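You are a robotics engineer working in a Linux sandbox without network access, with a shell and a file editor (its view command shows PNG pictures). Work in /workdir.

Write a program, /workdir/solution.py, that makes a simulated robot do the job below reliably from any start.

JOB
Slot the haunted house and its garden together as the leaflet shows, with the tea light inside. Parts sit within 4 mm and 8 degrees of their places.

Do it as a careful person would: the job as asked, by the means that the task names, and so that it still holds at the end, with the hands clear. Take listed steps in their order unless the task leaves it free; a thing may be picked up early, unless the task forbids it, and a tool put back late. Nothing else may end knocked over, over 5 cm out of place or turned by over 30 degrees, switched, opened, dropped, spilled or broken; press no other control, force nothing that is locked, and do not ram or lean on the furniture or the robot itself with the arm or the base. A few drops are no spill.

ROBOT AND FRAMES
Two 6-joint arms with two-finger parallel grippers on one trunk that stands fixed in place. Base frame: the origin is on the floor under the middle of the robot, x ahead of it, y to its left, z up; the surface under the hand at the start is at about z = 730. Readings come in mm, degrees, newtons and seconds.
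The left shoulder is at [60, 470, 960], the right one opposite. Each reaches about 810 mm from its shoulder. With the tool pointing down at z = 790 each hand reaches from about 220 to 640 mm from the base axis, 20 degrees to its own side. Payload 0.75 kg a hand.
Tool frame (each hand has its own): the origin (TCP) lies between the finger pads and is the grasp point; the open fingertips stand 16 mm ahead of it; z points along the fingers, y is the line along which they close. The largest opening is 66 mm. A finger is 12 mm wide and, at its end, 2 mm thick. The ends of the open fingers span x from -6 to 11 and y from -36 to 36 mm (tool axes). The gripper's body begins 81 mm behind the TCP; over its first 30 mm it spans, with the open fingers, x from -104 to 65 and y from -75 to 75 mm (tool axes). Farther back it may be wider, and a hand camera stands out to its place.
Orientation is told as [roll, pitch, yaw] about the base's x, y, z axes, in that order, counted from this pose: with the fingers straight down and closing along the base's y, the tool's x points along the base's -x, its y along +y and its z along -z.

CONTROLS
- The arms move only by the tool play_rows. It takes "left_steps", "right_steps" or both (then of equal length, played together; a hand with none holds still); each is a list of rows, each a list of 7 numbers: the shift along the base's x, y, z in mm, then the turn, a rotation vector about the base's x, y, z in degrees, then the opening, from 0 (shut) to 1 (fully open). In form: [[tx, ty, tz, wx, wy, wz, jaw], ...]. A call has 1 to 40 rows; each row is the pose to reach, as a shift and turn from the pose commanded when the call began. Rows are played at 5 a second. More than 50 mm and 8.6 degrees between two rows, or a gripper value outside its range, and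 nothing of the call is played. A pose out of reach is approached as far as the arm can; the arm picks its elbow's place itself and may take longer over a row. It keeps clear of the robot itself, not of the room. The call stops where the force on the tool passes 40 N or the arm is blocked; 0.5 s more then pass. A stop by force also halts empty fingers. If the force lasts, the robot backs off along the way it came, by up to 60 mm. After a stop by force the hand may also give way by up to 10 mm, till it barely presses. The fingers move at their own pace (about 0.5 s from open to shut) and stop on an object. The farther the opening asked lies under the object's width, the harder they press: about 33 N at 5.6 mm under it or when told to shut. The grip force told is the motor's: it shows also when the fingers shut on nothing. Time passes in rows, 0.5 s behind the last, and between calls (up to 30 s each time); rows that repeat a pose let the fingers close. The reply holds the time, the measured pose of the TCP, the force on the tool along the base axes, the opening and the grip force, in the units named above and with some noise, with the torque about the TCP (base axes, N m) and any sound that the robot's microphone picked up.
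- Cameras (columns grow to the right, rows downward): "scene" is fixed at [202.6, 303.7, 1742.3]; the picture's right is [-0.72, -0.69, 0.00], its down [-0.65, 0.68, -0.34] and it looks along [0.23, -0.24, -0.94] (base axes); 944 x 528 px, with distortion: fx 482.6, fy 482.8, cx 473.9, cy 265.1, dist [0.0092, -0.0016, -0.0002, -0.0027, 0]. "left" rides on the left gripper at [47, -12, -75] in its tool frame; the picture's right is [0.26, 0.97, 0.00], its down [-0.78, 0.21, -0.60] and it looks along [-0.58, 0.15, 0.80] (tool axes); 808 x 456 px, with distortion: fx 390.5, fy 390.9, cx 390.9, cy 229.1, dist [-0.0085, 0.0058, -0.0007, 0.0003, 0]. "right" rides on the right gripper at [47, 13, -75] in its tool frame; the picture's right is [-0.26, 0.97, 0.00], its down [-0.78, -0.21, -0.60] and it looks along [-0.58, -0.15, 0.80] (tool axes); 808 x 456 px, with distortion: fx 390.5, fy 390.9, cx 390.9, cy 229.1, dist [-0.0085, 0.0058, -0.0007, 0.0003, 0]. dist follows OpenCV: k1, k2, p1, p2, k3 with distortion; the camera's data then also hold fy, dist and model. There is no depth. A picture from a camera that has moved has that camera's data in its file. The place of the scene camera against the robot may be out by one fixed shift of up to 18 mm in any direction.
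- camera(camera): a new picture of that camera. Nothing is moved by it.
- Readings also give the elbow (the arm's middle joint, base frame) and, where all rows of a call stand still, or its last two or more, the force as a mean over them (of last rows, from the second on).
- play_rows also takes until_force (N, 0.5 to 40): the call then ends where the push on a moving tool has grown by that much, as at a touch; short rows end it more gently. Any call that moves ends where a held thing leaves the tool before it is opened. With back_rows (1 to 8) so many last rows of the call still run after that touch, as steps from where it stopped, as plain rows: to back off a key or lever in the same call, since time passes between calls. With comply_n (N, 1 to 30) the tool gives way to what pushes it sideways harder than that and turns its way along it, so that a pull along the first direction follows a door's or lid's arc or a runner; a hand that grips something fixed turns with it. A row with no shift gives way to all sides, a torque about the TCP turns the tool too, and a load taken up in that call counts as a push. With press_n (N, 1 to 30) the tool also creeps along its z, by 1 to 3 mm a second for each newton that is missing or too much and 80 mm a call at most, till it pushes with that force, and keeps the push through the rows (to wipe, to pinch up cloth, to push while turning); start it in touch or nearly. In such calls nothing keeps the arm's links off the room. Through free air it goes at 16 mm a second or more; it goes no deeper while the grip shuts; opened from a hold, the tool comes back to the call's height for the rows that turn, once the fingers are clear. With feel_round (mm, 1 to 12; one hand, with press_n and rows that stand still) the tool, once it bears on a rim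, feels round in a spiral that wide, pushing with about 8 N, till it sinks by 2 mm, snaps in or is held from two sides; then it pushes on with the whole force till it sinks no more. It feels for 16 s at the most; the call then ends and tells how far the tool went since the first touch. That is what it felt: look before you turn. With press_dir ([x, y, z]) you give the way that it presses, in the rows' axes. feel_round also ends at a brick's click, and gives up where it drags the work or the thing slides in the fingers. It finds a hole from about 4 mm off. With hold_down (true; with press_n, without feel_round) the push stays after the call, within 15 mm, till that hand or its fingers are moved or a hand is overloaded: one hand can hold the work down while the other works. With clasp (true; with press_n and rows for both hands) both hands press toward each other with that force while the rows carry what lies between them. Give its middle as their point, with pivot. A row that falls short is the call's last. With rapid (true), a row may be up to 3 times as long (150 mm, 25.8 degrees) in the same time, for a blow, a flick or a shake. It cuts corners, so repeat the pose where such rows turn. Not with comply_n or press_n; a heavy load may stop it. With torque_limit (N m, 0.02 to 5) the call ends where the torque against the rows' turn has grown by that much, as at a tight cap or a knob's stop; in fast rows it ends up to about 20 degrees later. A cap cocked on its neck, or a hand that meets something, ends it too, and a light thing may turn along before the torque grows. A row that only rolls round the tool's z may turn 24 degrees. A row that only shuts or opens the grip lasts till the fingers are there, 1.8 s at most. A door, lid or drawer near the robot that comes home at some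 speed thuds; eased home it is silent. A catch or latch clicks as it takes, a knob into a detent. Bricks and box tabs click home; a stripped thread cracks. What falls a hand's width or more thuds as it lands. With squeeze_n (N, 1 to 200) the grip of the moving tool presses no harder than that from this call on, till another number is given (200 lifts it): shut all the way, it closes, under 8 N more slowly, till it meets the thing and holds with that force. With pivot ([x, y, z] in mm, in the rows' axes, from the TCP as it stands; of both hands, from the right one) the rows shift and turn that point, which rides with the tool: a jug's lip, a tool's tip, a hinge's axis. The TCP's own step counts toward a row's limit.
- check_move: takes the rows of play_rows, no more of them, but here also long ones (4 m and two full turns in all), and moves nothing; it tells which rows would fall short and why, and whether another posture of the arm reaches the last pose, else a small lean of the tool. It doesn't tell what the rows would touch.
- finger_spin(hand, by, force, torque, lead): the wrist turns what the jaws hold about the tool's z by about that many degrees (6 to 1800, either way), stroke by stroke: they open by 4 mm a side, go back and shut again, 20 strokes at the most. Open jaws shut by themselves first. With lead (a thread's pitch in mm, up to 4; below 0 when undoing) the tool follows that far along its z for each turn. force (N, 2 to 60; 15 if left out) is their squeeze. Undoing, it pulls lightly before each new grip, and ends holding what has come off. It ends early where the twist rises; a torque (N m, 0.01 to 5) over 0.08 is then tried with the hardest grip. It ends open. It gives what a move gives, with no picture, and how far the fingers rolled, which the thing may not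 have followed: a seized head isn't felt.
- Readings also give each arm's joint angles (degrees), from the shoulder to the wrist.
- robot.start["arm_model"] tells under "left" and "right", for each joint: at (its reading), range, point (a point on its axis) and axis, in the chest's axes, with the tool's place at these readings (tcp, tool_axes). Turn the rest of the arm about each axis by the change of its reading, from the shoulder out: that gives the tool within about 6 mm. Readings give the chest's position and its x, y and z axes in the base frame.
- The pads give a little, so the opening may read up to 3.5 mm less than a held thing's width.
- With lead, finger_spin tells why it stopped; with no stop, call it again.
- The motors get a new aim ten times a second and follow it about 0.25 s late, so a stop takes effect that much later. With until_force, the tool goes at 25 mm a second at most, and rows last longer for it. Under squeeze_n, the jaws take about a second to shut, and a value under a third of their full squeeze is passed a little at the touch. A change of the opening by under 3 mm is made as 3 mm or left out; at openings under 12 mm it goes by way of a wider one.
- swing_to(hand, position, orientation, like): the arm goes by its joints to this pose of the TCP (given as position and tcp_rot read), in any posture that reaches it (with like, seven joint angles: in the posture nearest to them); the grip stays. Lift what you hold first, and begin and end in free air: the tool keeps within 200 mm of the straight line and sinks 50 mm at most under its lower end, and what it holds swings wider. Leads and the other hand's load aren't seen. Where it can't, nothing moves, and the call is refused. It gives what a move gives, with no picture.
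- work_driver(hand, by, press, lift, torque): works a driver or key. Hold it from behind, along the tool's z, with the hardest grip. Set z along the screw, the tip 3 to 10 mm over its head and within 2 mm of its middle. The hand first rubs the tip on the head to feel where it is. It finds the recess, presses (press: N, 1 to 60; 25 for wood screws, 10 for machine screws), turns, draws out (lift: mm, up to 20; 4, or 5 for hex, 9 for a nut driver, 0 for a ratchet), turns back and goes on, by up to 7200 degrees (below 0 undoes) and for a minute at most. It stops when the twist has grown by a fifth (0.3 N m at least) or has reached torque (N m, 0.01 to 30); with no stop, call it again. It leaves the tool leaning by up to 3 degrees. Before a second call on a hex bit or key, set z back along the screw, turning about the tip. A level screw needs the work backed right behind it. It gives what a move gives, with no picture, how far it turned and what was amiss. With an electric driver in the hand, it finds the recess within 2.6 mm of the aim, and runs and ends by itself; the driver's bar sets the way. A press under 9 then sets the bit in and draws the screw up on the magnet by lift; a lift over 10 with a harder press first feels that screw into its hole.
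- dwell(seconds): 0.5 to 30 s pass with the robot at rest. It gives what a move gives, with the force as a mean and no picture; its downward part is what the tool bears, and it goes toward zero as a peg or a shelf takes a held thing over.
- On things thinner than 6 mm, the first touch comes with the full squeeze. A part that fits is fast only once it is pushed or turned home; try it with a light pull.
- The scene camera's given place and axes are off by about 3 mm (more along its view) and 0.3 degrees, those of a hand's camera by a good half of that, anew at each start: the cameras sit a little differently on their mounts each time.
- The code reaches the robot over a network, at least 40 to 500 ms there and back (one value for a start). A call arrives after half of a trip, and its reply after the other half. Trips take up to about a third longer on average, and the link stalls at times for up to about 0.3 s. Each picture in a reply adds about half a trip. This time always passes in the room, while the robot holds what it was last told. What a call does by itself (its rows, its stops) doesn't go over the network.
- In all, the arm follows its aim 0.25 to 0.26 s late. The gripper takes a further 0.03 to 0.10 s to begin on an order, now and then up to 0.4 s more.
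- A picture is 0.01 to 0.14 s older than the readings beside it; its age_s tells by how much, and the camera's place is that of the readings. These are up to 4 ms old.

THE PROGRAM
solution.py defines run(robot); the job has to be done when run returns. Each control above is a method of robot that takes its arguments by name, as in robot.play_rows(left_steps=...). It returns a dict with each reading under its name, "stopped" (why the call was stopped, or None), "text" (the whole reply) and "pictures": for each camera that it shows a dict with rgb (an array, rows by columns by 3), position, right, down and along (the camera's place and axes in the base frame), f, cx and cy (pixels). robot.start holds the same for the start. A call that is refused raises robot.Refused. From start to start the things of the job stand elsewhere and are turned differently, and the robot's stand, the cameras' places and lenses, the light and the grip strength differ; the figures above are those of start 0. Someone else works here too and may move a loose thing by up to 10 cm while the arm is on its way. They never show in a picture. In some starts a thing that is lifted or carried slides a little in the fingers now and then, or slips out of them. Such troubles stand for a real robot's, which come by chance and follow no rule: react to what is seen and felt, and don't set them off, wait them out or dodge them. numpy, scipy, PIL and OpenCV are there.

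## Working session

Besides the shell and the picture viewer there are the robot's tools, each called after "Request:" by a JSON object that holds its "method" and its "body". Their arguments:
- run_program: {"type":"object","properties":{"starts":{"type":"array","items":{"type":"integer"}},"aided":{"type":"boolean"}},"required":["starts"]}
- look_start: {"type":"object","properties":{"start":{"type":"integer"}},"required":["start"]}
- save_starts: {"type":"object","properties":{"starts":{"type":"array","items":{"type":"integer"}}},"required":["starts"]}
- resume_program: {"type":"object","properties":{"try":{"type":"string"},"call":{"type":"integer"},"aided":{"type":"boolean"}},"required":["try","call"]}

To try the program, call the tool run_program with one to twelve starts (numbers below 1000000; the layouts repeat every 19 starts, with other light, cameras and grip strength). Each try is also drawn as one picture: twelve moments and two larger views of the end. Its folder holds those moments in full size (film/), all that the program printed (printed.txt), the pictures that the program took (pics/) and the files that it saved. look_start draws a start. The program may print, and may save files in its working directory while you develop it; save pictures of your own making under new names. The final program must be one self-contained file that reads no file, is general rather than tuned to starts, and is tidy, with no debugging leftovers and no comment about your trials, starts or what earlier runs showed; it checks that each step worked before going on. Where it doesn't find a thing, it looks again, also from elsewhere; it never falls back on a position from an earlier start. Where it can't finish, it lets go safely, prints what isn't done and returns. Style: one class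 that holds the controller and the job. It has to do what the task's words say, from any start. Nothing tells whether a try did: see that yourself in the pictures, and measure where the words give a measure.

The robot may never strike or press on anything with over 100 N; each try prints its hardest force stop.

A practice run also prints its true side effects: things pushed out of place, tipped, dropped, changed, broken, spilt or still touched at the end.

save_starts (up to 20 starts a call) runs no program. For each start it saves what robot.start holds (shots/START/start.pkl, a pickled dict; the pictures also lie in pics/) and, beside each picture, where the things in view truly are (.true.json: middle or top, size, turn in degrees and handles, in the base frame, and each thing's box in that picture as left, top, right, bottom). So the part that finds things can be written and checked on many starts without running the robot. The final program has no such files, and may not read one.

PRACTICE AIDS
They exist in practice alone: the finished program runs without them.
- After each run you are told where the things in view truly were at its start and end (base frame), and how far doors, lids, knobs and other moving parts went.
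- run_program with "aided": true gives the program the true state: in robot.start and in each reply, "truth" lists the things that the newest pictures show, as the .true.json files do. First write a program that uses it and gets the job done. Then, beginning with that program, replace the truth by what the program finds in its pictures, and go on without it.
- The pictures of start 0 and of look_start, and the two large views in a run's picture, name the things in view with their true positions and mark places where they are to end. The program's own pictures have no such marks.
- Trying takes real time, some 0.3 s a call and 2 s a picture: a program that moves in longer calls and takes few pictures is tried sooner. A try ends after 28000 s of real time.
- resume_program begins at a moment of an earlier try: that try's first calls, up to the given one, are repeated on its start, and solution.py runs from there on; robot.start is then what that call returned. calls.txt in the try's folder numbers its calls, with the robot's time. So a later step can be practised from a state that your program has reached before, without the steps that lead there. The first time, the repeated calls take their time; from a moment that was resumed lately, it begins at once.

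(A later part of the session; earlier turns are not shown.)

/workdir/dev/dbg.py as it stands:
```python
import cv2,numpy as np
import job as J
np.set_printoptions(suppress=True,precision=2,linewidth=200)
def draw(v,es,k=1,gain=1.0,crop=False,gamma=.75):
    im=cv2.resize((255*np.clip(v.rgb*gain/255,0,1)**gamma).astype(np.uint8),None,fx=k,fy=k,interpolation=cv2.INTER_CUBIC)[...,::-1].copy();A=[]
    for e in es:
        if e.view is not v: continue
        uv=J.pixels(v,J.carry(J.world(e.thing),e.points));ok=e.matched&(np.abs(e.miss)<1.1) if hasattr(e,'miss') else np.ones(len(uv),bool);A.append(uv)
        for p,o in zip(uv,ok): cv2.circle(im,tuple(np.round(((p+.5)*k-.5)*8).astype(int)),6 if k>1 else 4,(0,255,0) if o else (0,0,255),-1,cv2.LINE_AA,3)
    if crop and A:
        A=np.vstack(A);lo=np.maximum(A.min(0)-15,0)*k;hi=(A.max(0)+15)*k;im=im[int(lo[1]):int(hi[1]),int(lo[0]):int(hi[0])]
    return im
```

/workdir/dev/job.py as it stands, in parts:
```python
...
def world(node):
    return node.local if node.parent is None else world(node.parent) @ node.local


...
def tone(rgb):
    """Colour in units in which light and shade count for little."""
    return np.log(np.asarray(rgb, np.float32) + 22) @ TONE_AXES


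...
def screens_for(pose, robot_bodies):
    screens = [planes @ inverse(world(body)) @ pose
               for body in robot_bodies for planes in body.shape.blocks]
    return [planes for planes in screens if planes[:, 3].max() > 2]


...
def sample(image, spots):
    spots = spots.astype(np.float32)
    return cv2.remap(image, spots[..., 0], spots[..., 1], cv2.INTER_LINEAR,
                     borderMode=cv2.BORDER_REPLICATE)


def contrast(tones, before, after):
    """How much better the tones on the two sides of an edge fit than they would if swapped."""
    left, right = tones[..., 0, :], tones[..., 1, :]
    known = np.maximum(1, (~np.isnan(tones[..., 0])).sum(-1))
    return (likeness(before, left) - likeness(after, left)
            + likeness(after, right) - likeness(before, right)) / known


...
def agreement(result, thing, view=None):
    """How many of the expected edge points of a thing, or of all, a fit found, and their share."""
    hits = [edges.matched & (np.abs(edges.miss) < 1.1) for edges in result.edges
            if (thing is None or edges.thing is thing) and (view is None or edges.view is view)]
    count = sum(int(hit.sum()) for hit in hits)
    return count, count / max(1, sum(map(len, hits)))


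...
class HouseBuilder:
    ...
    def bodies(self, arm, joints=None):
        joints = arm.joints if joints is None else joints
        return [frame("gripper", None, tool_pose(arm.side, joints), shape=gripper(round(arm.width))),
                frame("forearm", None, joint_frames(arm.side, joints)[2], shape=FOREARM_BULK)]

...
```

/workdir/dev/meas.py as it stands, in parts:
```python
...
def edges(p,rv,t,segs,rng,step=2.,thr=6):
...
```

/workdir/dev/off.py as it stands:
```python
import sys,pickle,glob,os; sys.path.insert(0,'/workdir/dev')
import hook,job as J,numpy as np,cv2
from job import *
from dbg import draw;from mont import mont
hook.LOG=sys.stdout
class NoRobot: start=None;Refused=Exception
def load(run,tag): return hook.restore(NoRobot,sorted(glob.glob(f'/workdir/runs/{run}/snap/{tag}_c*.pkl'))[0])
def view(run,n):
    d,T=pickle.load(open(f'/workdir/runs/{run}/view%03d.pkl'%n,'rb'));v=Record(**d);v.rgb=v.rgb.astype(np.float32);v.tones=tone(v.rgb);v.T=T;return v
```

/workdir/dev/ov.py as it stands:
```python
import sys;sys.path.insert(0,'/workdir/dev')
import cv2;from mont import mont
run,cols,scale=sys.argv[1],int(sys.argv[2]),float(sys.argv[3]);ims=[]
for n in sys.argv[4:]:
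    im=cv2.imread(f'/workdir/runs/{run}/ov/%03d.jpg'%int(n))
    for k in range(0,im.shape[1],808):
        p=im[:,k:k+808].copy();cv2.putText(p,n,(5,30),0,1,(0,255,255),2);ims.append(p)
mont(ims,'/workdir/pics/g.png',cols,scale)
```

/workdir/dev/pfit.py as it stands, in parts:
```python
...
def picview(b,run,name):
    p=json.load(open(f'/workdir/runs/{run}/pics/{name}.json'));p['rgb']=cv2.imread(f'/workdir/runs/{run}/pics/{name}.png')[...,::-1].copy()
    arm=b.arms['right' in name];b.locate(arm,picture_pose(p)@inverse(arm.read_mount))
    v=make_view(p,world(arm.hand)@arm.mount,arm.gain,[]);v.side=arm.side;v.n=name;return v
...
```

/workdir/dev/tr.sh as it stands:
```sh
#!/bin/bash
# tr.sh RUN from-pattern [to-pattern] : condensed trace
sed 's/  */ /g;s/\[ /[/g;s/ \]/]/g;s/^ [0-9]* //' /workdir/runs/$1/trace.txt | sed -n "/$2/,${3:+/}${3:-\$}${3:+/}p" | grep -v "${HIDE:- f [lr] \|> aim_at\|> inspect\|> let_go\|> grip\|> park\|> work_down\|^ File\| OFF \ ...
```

View /workdir/pics/g.png

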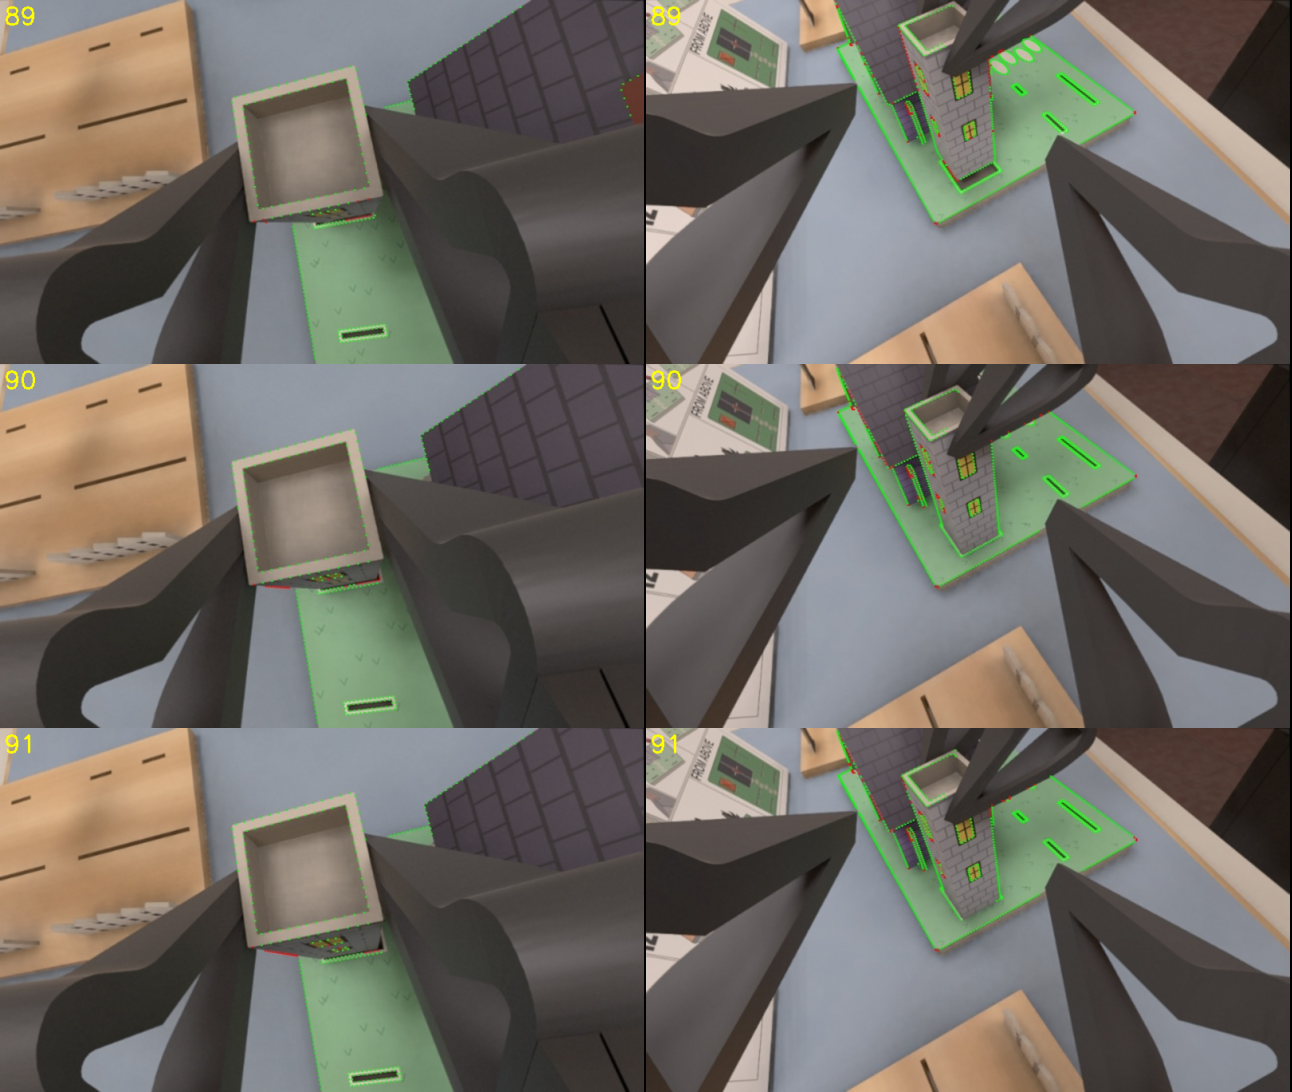

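```bash
cd /workdir && HIDE='> aim_at\|> inspect\|> let_go\|> park\| OFF' W=200 dev/tr.sh 023_start53 "TASK 8" "TASK 9" | head -75; cat runs/023_start53/printed.txt | tail -5; ls runs/023_start53 runs/023_start53/film; grep -n "def cap" -A16 src/c_shapes.py;  grep -n "def tower" -A24 src/c_shapes.py
```

```text
c298 TASK 8 cap cpu 90
c298 > set_part cap
c298 > keep_track cap
c300 f r 28 miss [3.2 1.9 1.4] [0.04 0.07 -0.51 -0.25 0.05 0.04] q [34 27 119 -62 63 -30] F [-0.1, 1.2, 1.8] w 65.8
c301 M72 ok [97] 130/0.90 | cap 130/0.90 [0.6 -1.1 -0.5 -0.1 -0.5 -0.]
c301 > advance cap cap
c301 PLAN cap right stopover 11.7 tcp [2. 0. 18.] lean -0
c301 > grip right cap
c304 f r 28 miss [0.1 -1.2 0.8] [-0.12 -0.09 -0.05 -0.15 0.17 0.12] q [5 25 110 -1 44 15] F [0.4, -0.1, 1.7] w 58.8
c305 M73 ok [98] 136/0.93 | cap 136/0.93 [0.7 0.1 -0.6 0.2 0.1 -0.1]
c306 f r 11 miss [-0. -0.4 0.8] [0.01 -0.16 0.08 -0.21 0. 0.06] q [5 30 110 -1 39 15] F [1.4, 0.5, 1.9] w 58.8
c307 > lift right
c308 f r 22 miss [-0.4 0.1 -0.1] [0.02 0.18 -0.32 0.02 0.62 -0.06] q [5 26 110 -1 44 15] F [-0.8, 0.3, -4.1] w 39.8
c308 > seat right cap
c309 f r 22 miss [-1.7 -0.7 -1.4] [0.12 -0.15 0.6 -0.06 -0.4 0.26] q [53 46 71 0 63 118] F [-2.8, -4.4, 1.6] w 39.8
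c311 f l 26 miss [-0.2 1.8 -1.4] [-0.14 -0.03 0.44 0.41 -0.11 -0.28] q [38 27 113 86 46 -56] F [-2.1, 2.9, 1.2] w 65.8
c313 M74 ok [99, 100] 748/0.88 | cap 72/0.66 78/0.74 [0.6 1.5 -3.7 1.3 3.3 -0.6] | base 76/1.00 373/0.98 [-0.7 0. -0.3 0.2 -0.1 0.]
c313 grip right [-1.19 1.3 3.73 -1.34 3.26 0.63]
c314 f r 4 miss [-1.7 -2.2 -2.] [-0.06 -0.09 0.62 0.19 -0.17 -0.21] q [54 48 67 -2 67 119] F [-0.3, 0.2, 1.1] w 39.8
c314 at [1.2 -2.6 2. -0.4 -0. 0.1] aim [0. 0. 4. 0. 0. 0.]
c314 > work_down right
c315 f r 11 miss [-0.1 0.1 1.7] [-0.03 -0.21 0.06 0.16 0.08 -0.1] q [54 49 67 -3 67 119] F [0.2, -0.7, 5.6] w 39.8
c315 at [-0.2 -0.1 -0.8 -0. 0.2 -0.] aim [0. 0. -2.5 0. 0. 0.]
c317 M75 ok [101, 102] 707/0.86 | cap 69/0.64 80/0.70 [-0.1 -0. 0. 0. 0.2 -0.3] | base 77/1.00 338/0.97 [-0.1 -0. 0.1 -0.1 0.1 0.1]
c317 grip right [-1.15 1.29 3.71 -1.36 3.48 0.95]
c318 f r 2 miss [1. 0.6 0.1] [-0.03 0.2 -0.43 -0.05 0.23 -0.06] q [54 49 67 -2 67 119] F [2.2, 4.6, 0.9] w 39.8
c320 f r 10 miss [0.1 -0.1 -0.4] [-0.07 0.27 -0.43 0.15 0.48 -0.08] q [54 47 65 -2 70 119] F [0.0, -0.2, -2.9] w 58.8
c321 M76 ok [103] 130/0.83 | cap 130/0.83 [5.5 -2. -1.5 0.1 -0.7 1.]
c321 > keep_track cap
c323 f l 17 miss [-0.7 -0.2 -0.5] [-0.04 0.01 0.09 0.2 0.05 -0.63] q [26 -11 106 0 85 25] F [0.2, -0.3, -2.4] w 65.8
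c324 f r 6 miss [-0.6 -0.3 -0.] [-0.04 -0.01 0.02 0.22 0.14 -0.58] q [56 43 65 -4 71 124] F [-0.4, 0.4, -2.1] w 65.8
c325 M77 ok [104] 127/0.80 | cap 127/0.80 [-4.3 0.9 -1.2 0.1 2.6 -0.2]
c325 > advance cap cap
c325 PLAN cap left straight 3.4 tcp [-2. 0. 18.] lean -25
c325 > grip left cap
c327 f r 17 miss [0.6 -0.2 -0.9] [0.09 0.12 0.05 -0.26 -0.14 0.08] q [26 -11 106 0 85 26] F [3.2, 2.6, 1.4] w 65.8
c328 f l 24 miss [0.6 -0.8 1.6] [-0.04 0.02 -0.38 0.11 0.36 0.09] q [58 45 73 4 40 -9] F [-0.3, -0.3, 1.7] w 58.8
c329 M78 ok [105] 117/0.83 | cap 117/0.83 [1.8 1.1 1.8 -0.7 -0.8 0.2]
c330 f l 11 miss [0. 0.4 -0.1] [-0.04 -0.04 0.08 0.13 -0.01 -0.23] q [58 50 69 5 38 -10] F [-2.2, 4.9, 1.3] w 58.8
c331 > lift left
c332 ODD play_rows {'heard': 'crack'}
c332 f l 22 miss [1. -1.3 3.4] [-0.06 -0.29 0.04 0.24 -0.33 -0.23] q [58 47 68 5 40 -10] F [3.4, -4.3, -3.4] w 38.5
c332 > seat left cap
c333 f l 21 miss [0.1 0.2 0.9] [-0.12 -0.16 0.2 0.35 -0.14 -0.26] q [27 30 82 26 58 -75] F [0.4, -0.1, 1.8] w 38.5
c334 f r 23 miss [-1.5 -0.1 -1.4] [0.23 0.17 -0.13 -0.17 0.55 0.16] q [66 40 65 -41 43 14] F [-3.1, -4.9, 0.5] w 65.8
c336 M79 ok [106, 107] 754/0.76 | cap 52/0.55 66/0.71 [-1.6 -1.3 2.4 -1. -1.7 0.2] | tower 48/0.91 204/0.89 [0.2 -1.7 -0.5 -0.3 0.1 -0.] | base 167/1.00 18/1.00 [0.5 -0.5 -0.9 -0.1 0.1 0.]
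c336 grip left [0.66 -1.17 -2.97 0.85 -1.7 -0.59]
c336 > nest left
c337 f l 33 miss [1.1 -0.4 1.8] [0.02 -0.03 -0.32 -0.2 0.16 0.09] q [28 32 82 24 56 -74] F [5.1, -2.5, -1.8] w 38.5
c337 at [0.3 1.1 4.8 0.2 0. -0.1] aim [0. 0. 3. 0. 0. 0.]
c337 > work_down left
c338 f l 11 miss [0.9 0.2 2.6] [-0.08 -0.26 -0.03 0.05 0.01 0.16] q [28 32 83 25 55 -75] F [-2.0, 1.5, 4.5] w 38.5
c338 at [-0.2 0.9 0.1 0.2 -0.2 0.2] aim [0. 0. -2.5 0. 0. 0.]
c340 M80 ok [108, 109] 647/0.76 | cap 46/0.48 75/0.82 [-0.2 -0.2 0.2 -0.2 0.1 0.] | tower 41/1.00 125/0.96 [0.1 0.2 0.5 -0.6 0.2 -1.] | base 183/1.00 15/1.00 [-0.3 -0. -0.2 -0. 0. 0.]
c340 grip left [0.75 -1.34 -3.22 0.98 -1.57 -0.68]
c341 f l 2 miss [0.7 0.7 0.6] [-0.08 -0.08 0. -0.08 -0.04 0.12] q [28 32 82 24 55 -75] F [-0.1, 1.1, -0.1] w 38.5
c343 f l 16 miss [0.2 -1.1 1.] [0.01 -0.17 0.21 0.39 -0.42 -0.23] q [27 28 81 24 60 -73] F [0.6, 0.2, -2.5] w 58.5
c344 M81 ok [110] 316/0.82 | cap 90/0.71 [-1.2 0.6 -1.6 -1.1 -0.5 0.5] | base 15/1.00 [-0.8 0.1 -0.2 -0. -0.2 -0.2]
c344 TASK 9 black tree cpu 98
At the roof: the roof isn't where it was.
All parts are in their places.
17 set 1630.0 cpu 188
runs/023_start53:
calls.txt
film
film.png
ov
pics
printed.txt
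snap
solution.py
trace.txt

runs/023_start53/film:
00_0s.png
01_38s.png
02_100s.png
03_160s.png
04_262s.png
05_377s.png
06_588s.png
07_807s.png
08_998s.png
09_1165s.png
10_1441s.png
11_1630s.png
256:def cap():
257-    """z up from its seat on the tower."""
258-    plate = prism(rectangle(0, 0, 21.6, 21.6), 0, 13, SLATE, SLATE)
259-    spire = [(np.array([a, b, (0, 0, 64)]), ORANGE)
260-             for a, b in sides_of(level(rectangle(0, 0, 19.8, 19.8), 13))]
261-    plug = prism(rectangle(0, 0, 14.5, 14.5), -9, 0, ANY, ANY)
262-    return shape(plate + spire + plug, blocks=[corners_of(piece) for piece in (plate, spire, plug)])
263-
264-
265-def leaflet():
266-    """It leans back along x from its lower edge."""
267-    page = carry(turn(Y, 30), [(0, 210, 0), (0, -210, 0), (0, -210, 297), (0, 210, 297)])
268-    return shape([(page, WHITE)], blocks=[np.vstack([page, page * (1, 1, 0)])])
269-
270-
271-def box(low, high):
272-    return np.array(list(itertools.product(*zip(low, high))), float)
246:def tower():
247-    faces = prism(rectangle(0, 0, 18, 18), 0, 114, WHITE, ASH)
248-    faces[1] = faces[1][0], ANY
249-    windows = [(carry(turn(Z, yaw) @ turn(X, 90), level(pane, 18)), YELLOW, ANY)
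250-               for pane in (rectangle(0, 47.2, 4, 6.9), rectangle(0, 87.7, 4.9, 9))
251-               for yaw in range(0, 360, 90)]
252-    socket = level(rectangle(0, 0, 15, 15), 114), ANY, WHITE
253-    return shape(faces, windows + [socket], [corners_of(faces)])
254-
255-
256-def cap():
257-    """z up from its seat on the tower."""
258-    plate = prism(rectangle(0, 0, 21.6, 21.6), 0, 13, SLATE, SLATE)
259-    spire = [(np.array([a, b, (0, 0, 64)]), ORANGE)
260-             for a, b in sides_of(level(rectangle(0, 0, 19.8, 19.8), 13))]
261-    plug = prism(rectangle(0, 0, 14.5, 14.5), -9, 0, ANY, ANY)
262-    return shape(plate + spire + plug, blocks=[corners_of(piece) for piece in (plate, spire, plug)])
263-
264-
265-def leaflet():
266-    """It leans back along x from its lower edge."""
267-    page = carry(turn(Y, 30), [(0, 210, 0), (0, -210, 0), (0, -210, 297), (0, 210, 297)])
268-    return shape([(page, WHITE)], blocks=[np.vstack([page, page * (1, 1, 0)])])
269-
270-
```

View /workdir/runs/023_start53/film.png

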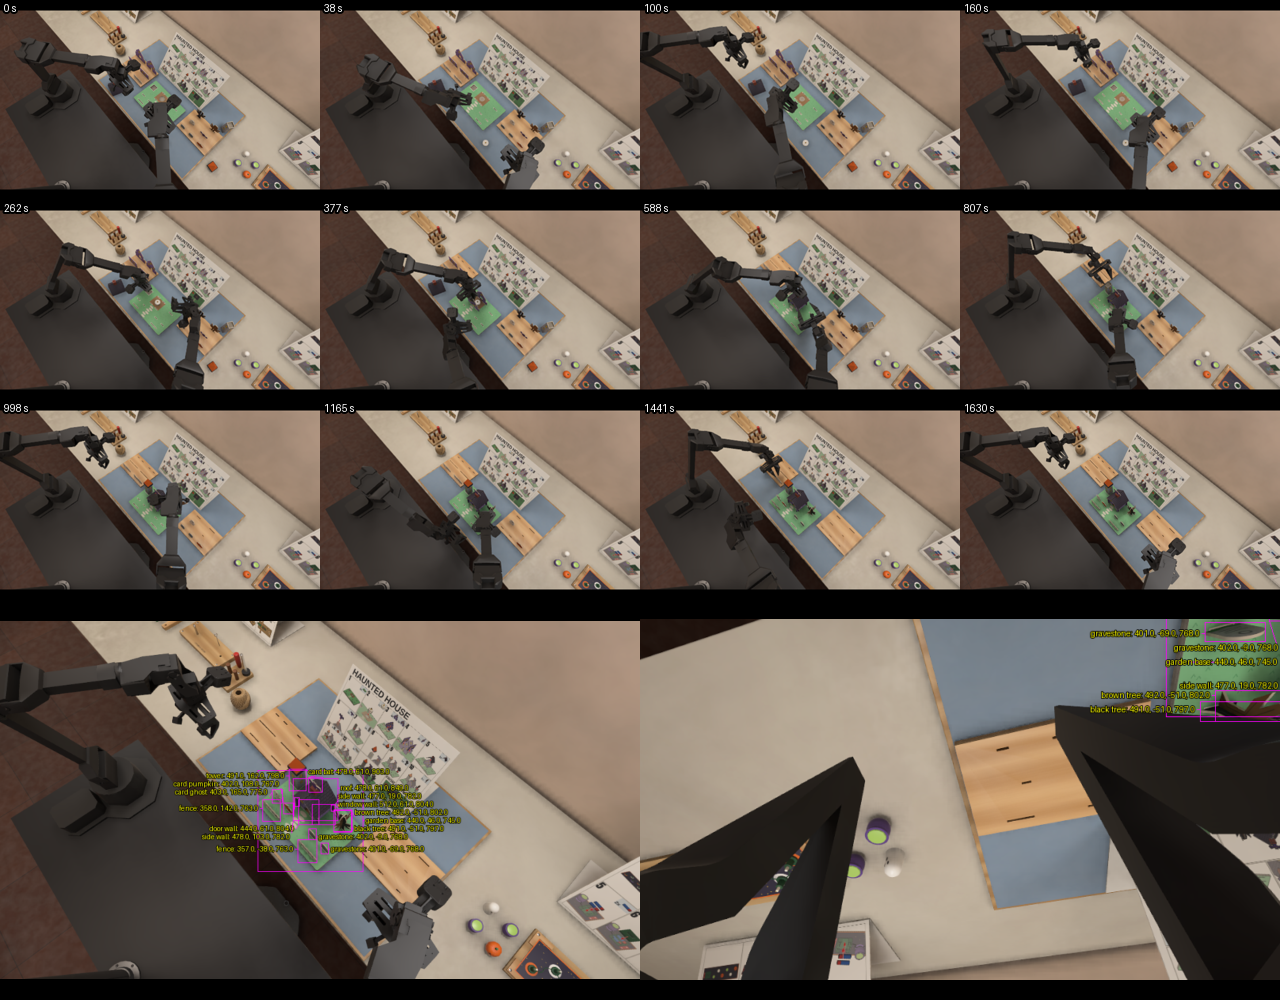

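```bash
cd /workdir && python3 dev/ov.py 023_start53 2 0.9 73 78 74 79 76 81; cat dev/pfit.py
```

```text
import sys; sys.path.insert(0,'/workdir/dev')
from off import *
import json,inspect
from scipy.spatial import cKDTree
hook.log=lambda *a:None
def picview(b,run,name):
    p=json.load(open(f'/workdir/runs/{run}/pics/{name}.json'));p['rgb']=cv2.imread(f'/workdir/runs/{run}/pics/{name}.png')[...,::-1].copy()
    arm=b.arms['right' in name];b.locate(arm,picture_pose(p)@inverse(arm.read_mount))
    v=make_view(p,world(arm.hand)@arm.mount,arm.gain,[]);v.side=arm.side;v.n=name;return v
def paramfit(fn,names,items,rounds=4):
    par={k:v.default for k,v in inspect.signature(fn).parameters.items()}
    T=[frame('t',None,pose,shape=fn(**par)) for v,pose in items]
    for it in range(rounds):
        sh=fn(**par);D=[]
        for n in names:
            for d in(.011,-.011,.003):
                s2=fn(**{**par,n:par[n]+d})
                if s2.points.shape==sh.points.shape: break
            D.append((s2.points-sh.points)/d)
        H=np.eye(len(names))/9;g=np.zeros(len(names));tree=cKDTree(sh.points);R=[]
        for t,(v,_) in zip(T,items):
            t.shape=sh;r=fit([v],[t],[t],[(t,LOOSE_PLAY*(1,1,1,2,2,1))],20 if it==0 else 0,(6,5,4,3));R.append(r)
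            if not r.edges: continue
            e=r.edges[0];S=edge_equations(e,[t]);i=tree.query(e.points)[1];B=np.array([(S[:,:3]*d[i]).sum(1) for d in D]).T
            w=e.matched*e.weight/(1+(e.miss/(2 if it<2 else 1))**2);P=inverse(S.T@(S*w[:,None])+np.diag(1/LOOSE_PLAY**2))
            C=S.T@(B*w[:,None]);H+=B.T@(B*w[:,None])-C.T@P@C;g+=B.T@(w*e.miss)-C.T@P@(S.T@(w*e.miss))
        x=np.linalg.solve(H,g)
        if it<rounds-1:
            for n,d in zip(names,x): par[n]+=d
    print(fn.__name__,{n:f'{par[n]:.2f}({s:.2f})' for n,s in zip(names,np.sqrt(np.diag(inverse(H))))})
    for t,r in zip(T,R): print(step_of(t.local).round(1),agreement(r,t))
    return [draw(v,r.edges,2.5,crop=True) for (v,_),r in zip(items,R)]
```

View /workdir/pics/g.png

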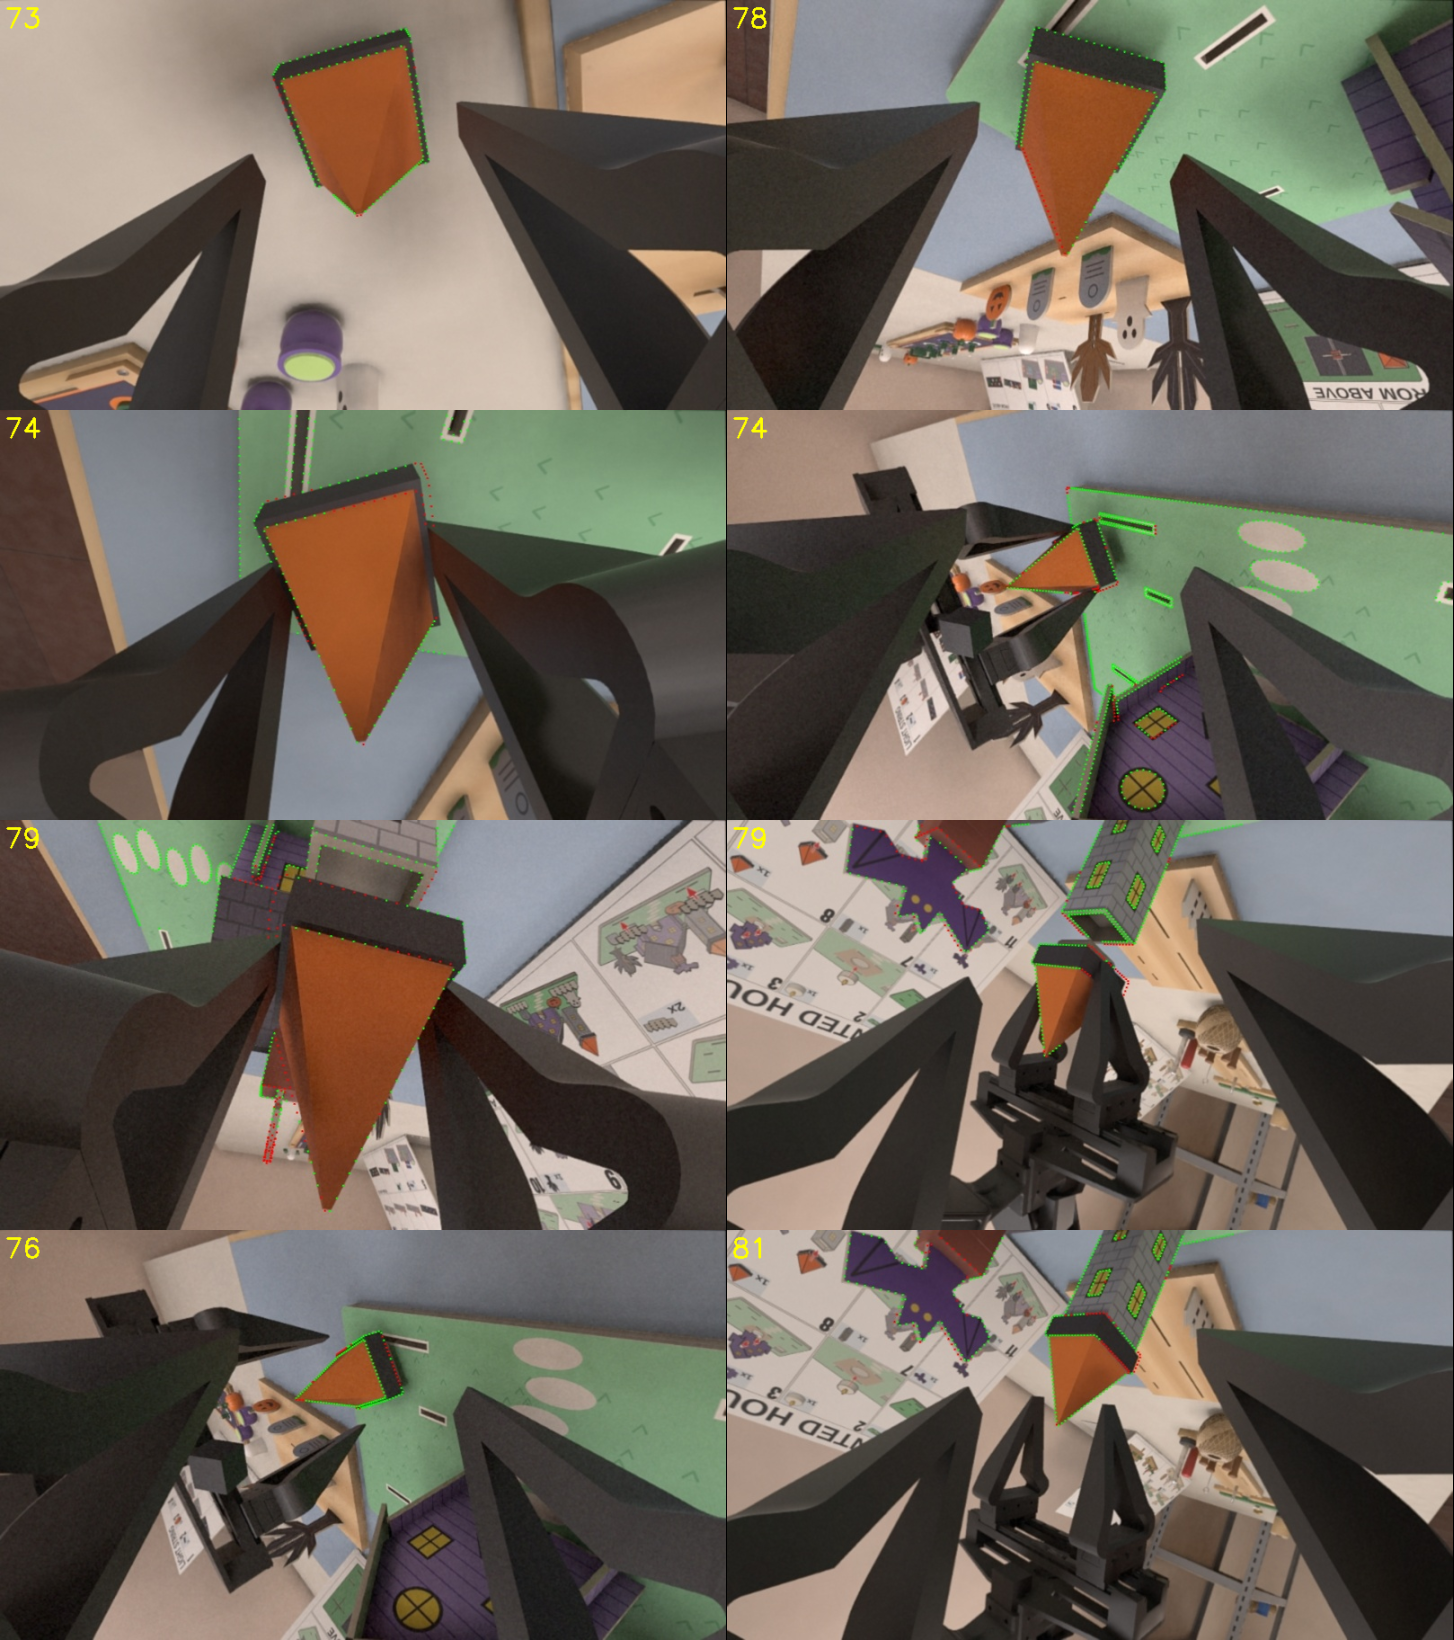

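```bash
cd /workdir && for r in runs/023_*; do echo -n "$r: "; awk '/TASK/{t=$5} /> lift/{l=1} / f [lr] /&&l{if(t~/tea|roof|tower|cap/)printf "%s %s, ",t,$NF; l=0}' $r/trace.txt; echo; done; grep -h "heard" runs/023_*/trace.txt | cut -c1-200 | grep -o "heard.*" | sort | uniq -c; HIDE='> aim_at\|> inspect\|> let_go\|> park\| OFF' W=200 dev/tr.sh 023_start44 "TASK 7" | head -24;  HIDE='> aim_at\|> inspect\|> let_go\|> park\| OFF' W=200 dev/tr.sh 023_start43 "TASK 7" | head -24; grep " T tower" runs/023_start4[34]/trace.txt
```

```text
runs/023_start38: tea 34.2, 
runs/023_start39: tea 34.3, roof 19.6, tower 35.0, cap 40.5, cap 39.8, 
runs/023_start40: tea 34.3, roof 19.6, roof 19.6, tower 35.1, cap 42.1, 
runs/023_start42: tea 34.3, roof 19.7, tower 35.0, cap 41.0, 
runs/023_start43: tea 34.3, roof 19.4, 
runs/023_start44: tea 33.9, roof 19.4, roof 19.4, 
runs/023_start45: tea 34.2, 
runs/023_start46: tea 34.1, 
runs/023_start47: tea 34.1, 
runs/023_start49: tea 33.9, roof 19.2, roof 19.2, roof 19.2, tower 35.0, cap 40.2, 
runs/023_start53: tea 34.0, roof 19.5, tower 34.8, cap 39.8, cap 38.5, 
runs/023_start56: tea 34.2, roof 19.6, roof 19.6, tower 35.0, cap 41.3, 
      1 heard': 'crack'}
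c317 TASK 7 tower cpu 109
c317 > set_part tower
c317 > keep_track tower
c319 f r 28 miss [0.6 -0.3 -1.3] [0.05 0.24 -0.15 -0.12 -0.1 -0.15] q [-27 34 87 9 72 139] F [0.9, -0.8, 1.7] w 66.1
c320 M72 BAD [102] 84/0.42 | tower 84/0.42 [0. -0. 0. 0. -0. 0.]
c321 f r 7 miss [-0.8 0.8 -2.1] [-0.01 0.12 0.26 0.13 -0.14 0.] q [-26 40 71 9 87 135] F [-6.4, 1.7, 0.6] w 66.1
c322 M73 ok [103] 132/0.48 | tower 132/0.48 [4.8 -3.3 5.5 -0.4 -0.6 0.9]
c322 > advance tower tower
c322 PLAN tower right straight 2.8 tcp [-5. 0. 110.] lean -60
c322 > grip right tower
c324 f r 19 miss [0.2 -0.4 0.4] [-0.08 -0.11 0.08 0.14 -0.14 -0.12] q [-37 41 83 17 81 29] F [-0.2, -0.7, 1.1] w 51.9
c325 M74 BAD [104] 35/0.36 | tower 35/0.36 [-0. 0. 0. 0. 0. 0.]
c325 ! grip the tower isn't where it was
c325 > recover tower
c326 f l 2 miss [-0.3 0.1 -1.1] [0.01 -0.03 0.06 0.12 -0.28 -0.33] q [65 41 98 -134 52 108] F [0.1, -0.3, -1.4] w 66.1
c327 f l 3 miss [0. -0.5 0.5] [0.04 -0.07 -0.16 0.32 -0.24 -0.4] q [65 40 98 -133 51 106] F [1.7, -4.0, -3.9] w 66.1
c328 f r 2 miss [-0.1 0.1 0.] [-0.04 0.02 0. 0.08 0.05 -0.14] q [-37 41 83 18 81 29] F [2.0, -2.1, -0.9] w 51.9
c330 f r 4 miss [-0.3 0.5 0.5] [0. -0.09 0.1 0.05 0.08 -0.2] q [-37 41 83 17 81 29] F [0.8, -1.1, -2.2] w 66.1
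c330 > keep_track tower
c331 f r 12 miss [-0.2 -0.9 0.1] [-0.09 -0.05 -0.03 -0.04 -0.09 -0.09] q [-56 30 108 51 77 27] F [3.0, -3.1, -2.8] w 66.1
c332 M75 ok [105] 112/0.49 | tower 112/0.49 [0.5 0. 0.1 -0.2 0.2 0.1]
c332 > advance tower tower
c332 PLAN tower right straight 2.8 tcp [-5. 0. 98.] lean -60
c332 > grip right tower
c345 TASK 7 tower cpu 186
c345 > set_part tower
c345 > keep_track tower
c347 f r 25 miss [-0.8 -1.1 -1.7] [-0.09 0.2 0.1 -0.27 -0.22 -0.22] q [-22 17 113 -1 52 -113] F [3.9, -1.9, -1.2] w 65.9
c348 M65 BAD [130] 105/0.44 | tower 105/0.44 [-0. 0. 0. -0. 0. -0.]
c349 f r 7 miss [0.4 1.2 -0.8] [0.15 0.12 0.01 0.11 -0.07 0.04] q [-23 17 113 1 54 -99] F [3.9, -1.3, -1.6] w 65.9
c350 M66 ok [131] 133/0.48 | tower 133/0.48 [4.5 -1. 1.7 -0.2 -1.5 0.4]
c350 > advance tower tower
c350 PLAN tower right straight 3.4 tcp [-4. 0. 110.] lean -55
c350 > grip right tower
c353 f r 32 miss [2.1 -1.6 -0.] [-0.11 0.34 -0.65 0.17 0.23 -0.24] q [-34 39 91 23 78 31] F [0.6, -0.4, 1.6] w 52.1
c354 M67 BAD [132] 38/0.37 | tower 38/0.37 [0. 0. 0. -0. 0. -0.]
c354 ! grip the tower isn't where it was
c354 > recover tower
c355 f l 2 miss [-0. 0.5 0.] [0. -0.02 0.01 0.14 0.1 -0.13] q [74 27 102 -83 51 72] F [0.3, -0.3, -0.4] w 65.9
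c356 f l 4 miss [-0.1 -1. 0.3] [-0. 0.04 -0.31 0.43 -0.09 -0.56] q [74 26 101 -82 51 71] F [0.3, 0.4, -3.3] w 65.9
c357 f r 2 miss [-0.2 -0.1 -0.2] [-0.01 0.02 0.01 -0.04 -0. 0.07] q [-34 39 91 23 78 31] F [0.4, -1.2, -0.9] w 52.1
c359 f r 3 miss [-0.3 -0.1 1.1] [-0.01 0.01 -0.2 -0.08 0.43 0.26] q [-34 38 90 23 79 32] F [1.4, -0.8, -2.7] w 65.9
c359 > keep_track tower
c360 f r 11 miss [-1.5 0.6 -1.6] [-0.09 -0.06 0.48 0.03 -0.36 -0.2] q [-48 22 111 46 74 42] F [3.4, -2.6, -1.8] w 65.9
c361 M68 ok [133] 100/0.54 | tower 100/0.54 [3.1 0.2 0.7 0.1 -0.5 2.2]
c361 > advance tower tower
c361 PLAN tower right straight 3.3 tcp [-4. 0. 110.] lean -55
c361 > grip right tower
runs/023_start43/trace.txt:   390 c139  T tower [ 391.3 -512.7  750.3   59.6   76.3  -59. ]
runs/023_start44/trace.txt:   210 c66  T tower [ 392.1 -559.4  754.1   57.    77.2  -57.7]
```

```bash
cd /workdir && python3 dev/ov.py 023_start44 2 0.9 72 73 74 75
```

```text
(no output)
```

View /workdir/pics/g.png

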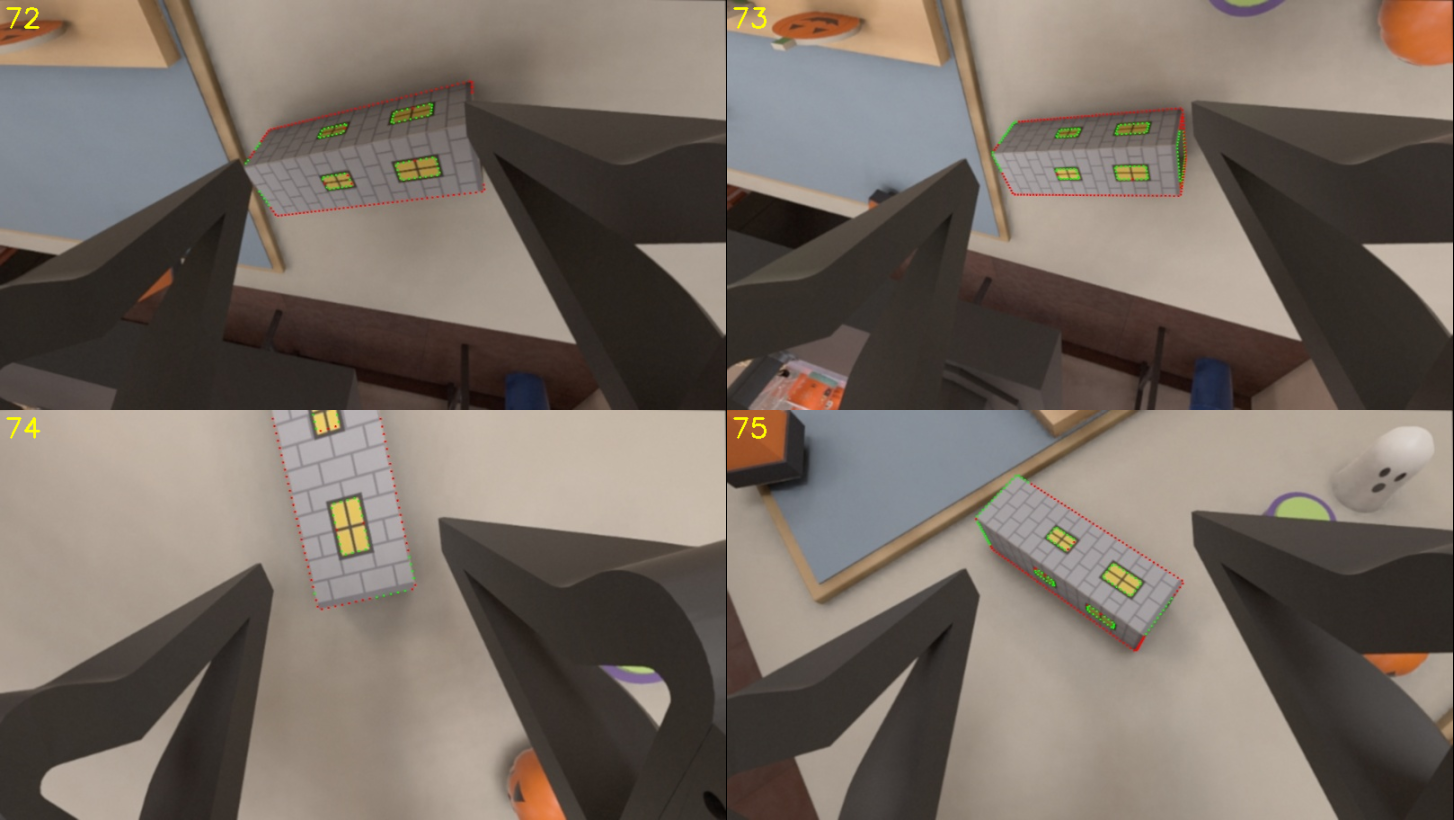

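```bash
cd /workdir && cat dev/off.py; ls runs/023_start44/snap runs/023_start43/snap; ls runs/023_start44/pics | tail -12; sed -n 1,60p src/c_shapes.py | grep -n "=" | head -12; grep -n "ASH\|SLATE" src/c_shapes.py | head -4
```

```text
import sys,pickle,glob,os; sys.path.insert(0,'/workdir/dev')
import hook,job as J,numpy as np,cv2
from job import *
from dbg import draw;from mont import mont
hook.LOG=sys.stdout
class NoRobot: start=None;Refused=Exception
def load(run,tag): return hook.restore(NoRobot,sorted(glob.glob(f'/workdir/runs/{run}/snap/{tag}_c*.pkl'))[0])
def view(run,n):
    d,T=pickle.load(open(f'/workdir/runs/{run}/view%03d.pkl'%n,'rb'));v=Record(**d);v.rgb=v.rgb.astype(np.float32);v.tones=tone(v.rgb);v.T=T;return v
runs/023_start43/snap:
cal_c39.pkl
end_c427.pkl
r07_c354.pkl
r07_c364.pkl
r07_c374.pkl
r07_c427.pkl
t00_c139.pkl
t01_c178.pkl
t02_c204.pkl
t03_c227.pkl
t04_c256.pkl
t05_c295.pkl
t06_c322.pkl
t07_c345.pkl

runs/023_start44/snap:
cal_c42.pkl
end_c357.pkl
np1_c177.pkl
np2_c177.pkl
np3_c229.pkl
r03_c177.pkl
r07_c325.pkl
r07_c335.pkl
r07_c347.pkl
r07_c357.pkl
t00_c66.pkl
t01_c109.pkl
t02_c133.pkl
t03_c156.pkl
t04_c206.pkl
t05_c247.pkl
t06_c294.pkl
t07_c317.pkl
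383_right.json
383_right.png
391_right.json
391_right.png
393_right.json
393_right.png
396_right.json
396_right.png
403_right.json
403_right.png
406_right.json
406_right.png
3:ANY = (np.nan,) * 3
4:GREEN, EARTH, STONE = (120, 161, 114), (150, 112, 78), (200, 185, 164)
5:RIM, SLOT, WOOD, GRAIN = (215, 205, 180), (50, 42, 34), (186, 145, 104), (145, 110, 80)
6:PURPLE, YELLOW, INK, WHITE = (135, 96, 140), (217, 162, 55), (54, 45, 42), (215, 197, 178)
7:GREY, ASH, ORANGE, VIOLET = (130, 120, 116), (135, 125, 120), (200, 90, 40), (90, 55, 90)
8:BLACK, BROWN, SLATE, BRICK = (52, 43, 38), (112, 71, 42), (60, 52, 60), (138, 70, 57)
9:BOARD = (175, 155, 135)
10:CARD, TAB, SLAB = 3.0, 9.0, 12.0
14:    return zip(corners, np.roll(corners, -1, axis=0))
18:    return unit(np.cross(corners, np.roll(corners, -1, axis=0)).sum(0))
26:    angles = np.radians(np.linspace(first, last, count))
30:def oval(u, v, radius_u, radius_v, count=20):
7:GREY, ASH, ORANGE, VIOLET = (130, 120, 116), (135, 125, 120), (200, 90, 40), (90, 55, 90)
8:BLACK, BROWN, SLATE, BRICK = (52, 43, 38), (112, 71, 42), (60, 52, 60), (138, 70, 57)
238:             for corners, colour in prism(section, -47.8, 47.8, BOARD, SLATE)]
247:    faces = prism(rectangle(0, 0, 18, 18), 0, 114, WHITE, ASH)
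```

```bash
cd /workdir && cat > dev/t1.py <<'E'
from pfit import *
b=load('023_start44','r07');t=[t for t in b.things if t.name=='tower'][0]
names=sorted(os.path.basename(p)[:-4] for p in glob.glob('/workdir/runs/023_start44/pics/*_right.png'))[-8:]
print(names,[a.gain for a in b.arms])
for n in names:
    v=picview(b,'023_start44',n);v.screens=screens_for(world(v),b.bodies(b.arms[1]));l=t.local
    r=fit([v],[t],b.things,[(t,t.play)],24);e=r.edges[0];t.local=l
    out=np.isnan(e.tones[:,:,0]).any(1)&(np.abs(e.points[:,:2]).min(1)>17)
    k=np.flatnonzero(out)[::max(1,out.sum()//3)]
    print(n,agreement(r,t))
    for i in k[:2]:
        s=sample(v.rgb,(e.spots[i]+e.across[i]*np.array([[-2],[2]]))[None])[0];print('   ',s.round().tolist(),e.tones[i].round(1).tolist(),tone(s).round(1).tolist(),contrast(e.tones[i],*tone(s)).round(2))
E
cd dev && python3 t1.py 2>&1 | cut -c1-260
```

```text
['373_right', '380_right', '383_right', '391_right', '393_right', '396_right', '403_right', '406_right'] [array([0.87, 0.88, 0.86]), array([1.04, 1.02, 0.99])]
373_right (35, 0.3645833333333333)
    [[137.0, 125.0, 114.0], [133.0, 125.0, 126.0]] [[nan, nan, nan], [10.5, 0.4000000059604645, -0.20000000298023224]] [[10.5, 0.5, -0.4000000059604645], [10.5, 0.30000001192092896, 0.0]] 0.0
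    [[114.0, 103.0, 92.0], [132.0, 123.0, 121.0]] [[nan, nan, nan], [10.5, 0.4000000059604645, -0.20000000298023224]] [[10.100000381469727, 0.6000000238418579, -0.4000000059604645], [10.5, 0.4000000059604645, -0.10000000149011612]] 0.1
380_right (112, 0.5022421524663677)
    [[68.0, 61.0, 59.0], [94.0, 86.0, 76.0]] [[9.600000381469727, 0.4000000059604645, -0.10000000149011612], [nan, nan, nan]] [[9.300000190734863, 0.5, -0.10000000149011612], [9.800000190734863, 0.5, -0.4000000059604645]] 0.01
    [[63.0, 58.0, 56.0], [75.0, 67.0, 60.0]] [[9.600000381469727, 0.4000000059604645, -0.10000000149011612], [nan, nan, nan]] [[9.199999809265137, 0.4000000059604645, -0.10000000149011612], [9.399999618530273, 0.6000000238418579, -0.4000000059604645]] -0.02
383_right (46, 0.39655172413793105)
    [[136.0, 124.0, 113.0], [162.0, 153.0, 152.0]] [[nan, nan, nan], [10.5, 0.4000000059604645, -0.20000000298023224]] [[10.5, 0.5, -0.4000000059604645], [10.899999618530273, 0.30000001192092896, -0.0]] -0.05
    [[96.0, 85.0, 76.0], [136.0, 127.0, 124.0]] [[nan, nan, nan], [10.5, 0.4000000059604645, -0.20000000298023224]] [[9.800000190734863, 0.6000000238418579, -0.4000000059604645], [10.5, 0.4000000059604645, -0.10000000149011612]] 0.23
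391_right (97, 0.4511627906976744)
    [[62.0, 57.0, 54.0], [83.0, 75.0, 66.0]] [[9.600000381469727, 0.4000000059604645, -0.10000000149011612], [nan, nan, nan]] [[9.199999809265137, 0.4000000059604645, -0.10000000149011612], [9.600000381469727, 0.6000000238418579, -0.4000000059604645]] -0.04
    [[65.0, 59.0, 57.0], [79.0, 70.0, 62.0]] [[9.600000381469727, 0.4000000059604645, -0.10000000149011612], [nan, nan, nan]] [[9.300000190734863, 0.5, -0.10000000149011612], [9.5, 0.6000000238418579, -0.4000000059604645]] -0.0
393_right (73, 0.4269005847953216)
    [[80.0, 72.0, 70.0], [105.0, 95.0, 84.0]] [[9.600000381469727, 0.4000000059604645, -0.10000000149011612], [nan, nan, nan]] [[9.600000381469727, 0.5, -0.10000000149011612], [10.0, 0.5, -0.4000000059604645]] 0.1
    [[76.0, 68.0, 65.0], [83.0, 73.0, 63.0]] [[9.600000381469727, 0.4000000059604645, -0.10000000149011612], [nan, nan, nan]] [[9.5, 0.5, -0.20000000298023224], [9.600000381469727, 0.6000000238418579, -0.5]] 0.07
396_right (37, 0.39361702127659576)
    [[129.0, 117.0, 107.0], [124.0, 116.0, 117.0]] [[nan, nan, nan], [10.5, 0.4000000059604645, -0.20000000298023224]] [[10.399999618530273, 0.5, -0.30000001192092896], [10.399999618530273, 0.4000000059604645, 0.0]] 0.0
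    [[101.0, 91.0, 82.0], [126.0, 119.0, 117.0]] [[nan, nan, nan], [10.5, 0.4000000059604645, -0.20000000298023224]] [[9.899999618530273, 0.5, -0.4000000059604645], [10.399999618530273, 0.30000001192092896, -0.0]] 0.16
403_right (105, 0.44871794871794873)
    [[82.0, 75.0, 73.0], [104.0, 94.0, 83.0]] [[9.600000381469727, 0.4000000059604645, -0.10000000149011612], [nan, nan, nan]] [[9.600000381469727, 0.5, -0.10000000149011612], [10.0, 0.5, -0.4000000059604645]] 0.1
    [[77.0, 64.0, 49.0], [82.0, 72.0, 64.0]] [[9.600000381469727, 0.4000000059604645, -0.10000000149011612], [nan, nan, nan]] [[9.300000190734863, 0.8999999761581421, -0.8999999761581421], [9.5, 0.6000000238418579, -0.4000000059604645]] -0.26
406_right (34, 0.3617021276595745)
    [[132.0, 119.0, 109.0], [127.0, 118.0, 119.0]] [[nan, nan, nan], [10.5, 0.4000000059604645, -0.20000000298023224]] [[10.399999618530273, 0.5, -0.30000001192092896], [10.399999618530273, 0.4000000059604645, 0.0]] 0.01
    [[108.0, 97.0, 87.0], [122.0, 113.0, 111.0]] [[nan, nan, nan], [10.5, 0.4000000059604645, -0.20000000298023224]] [[10.0, 0.6000000238418579, -0.4000000059604645], [10.300000190734863, 0.4000000059604645, -0.10000000149011612]] 0.12
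```

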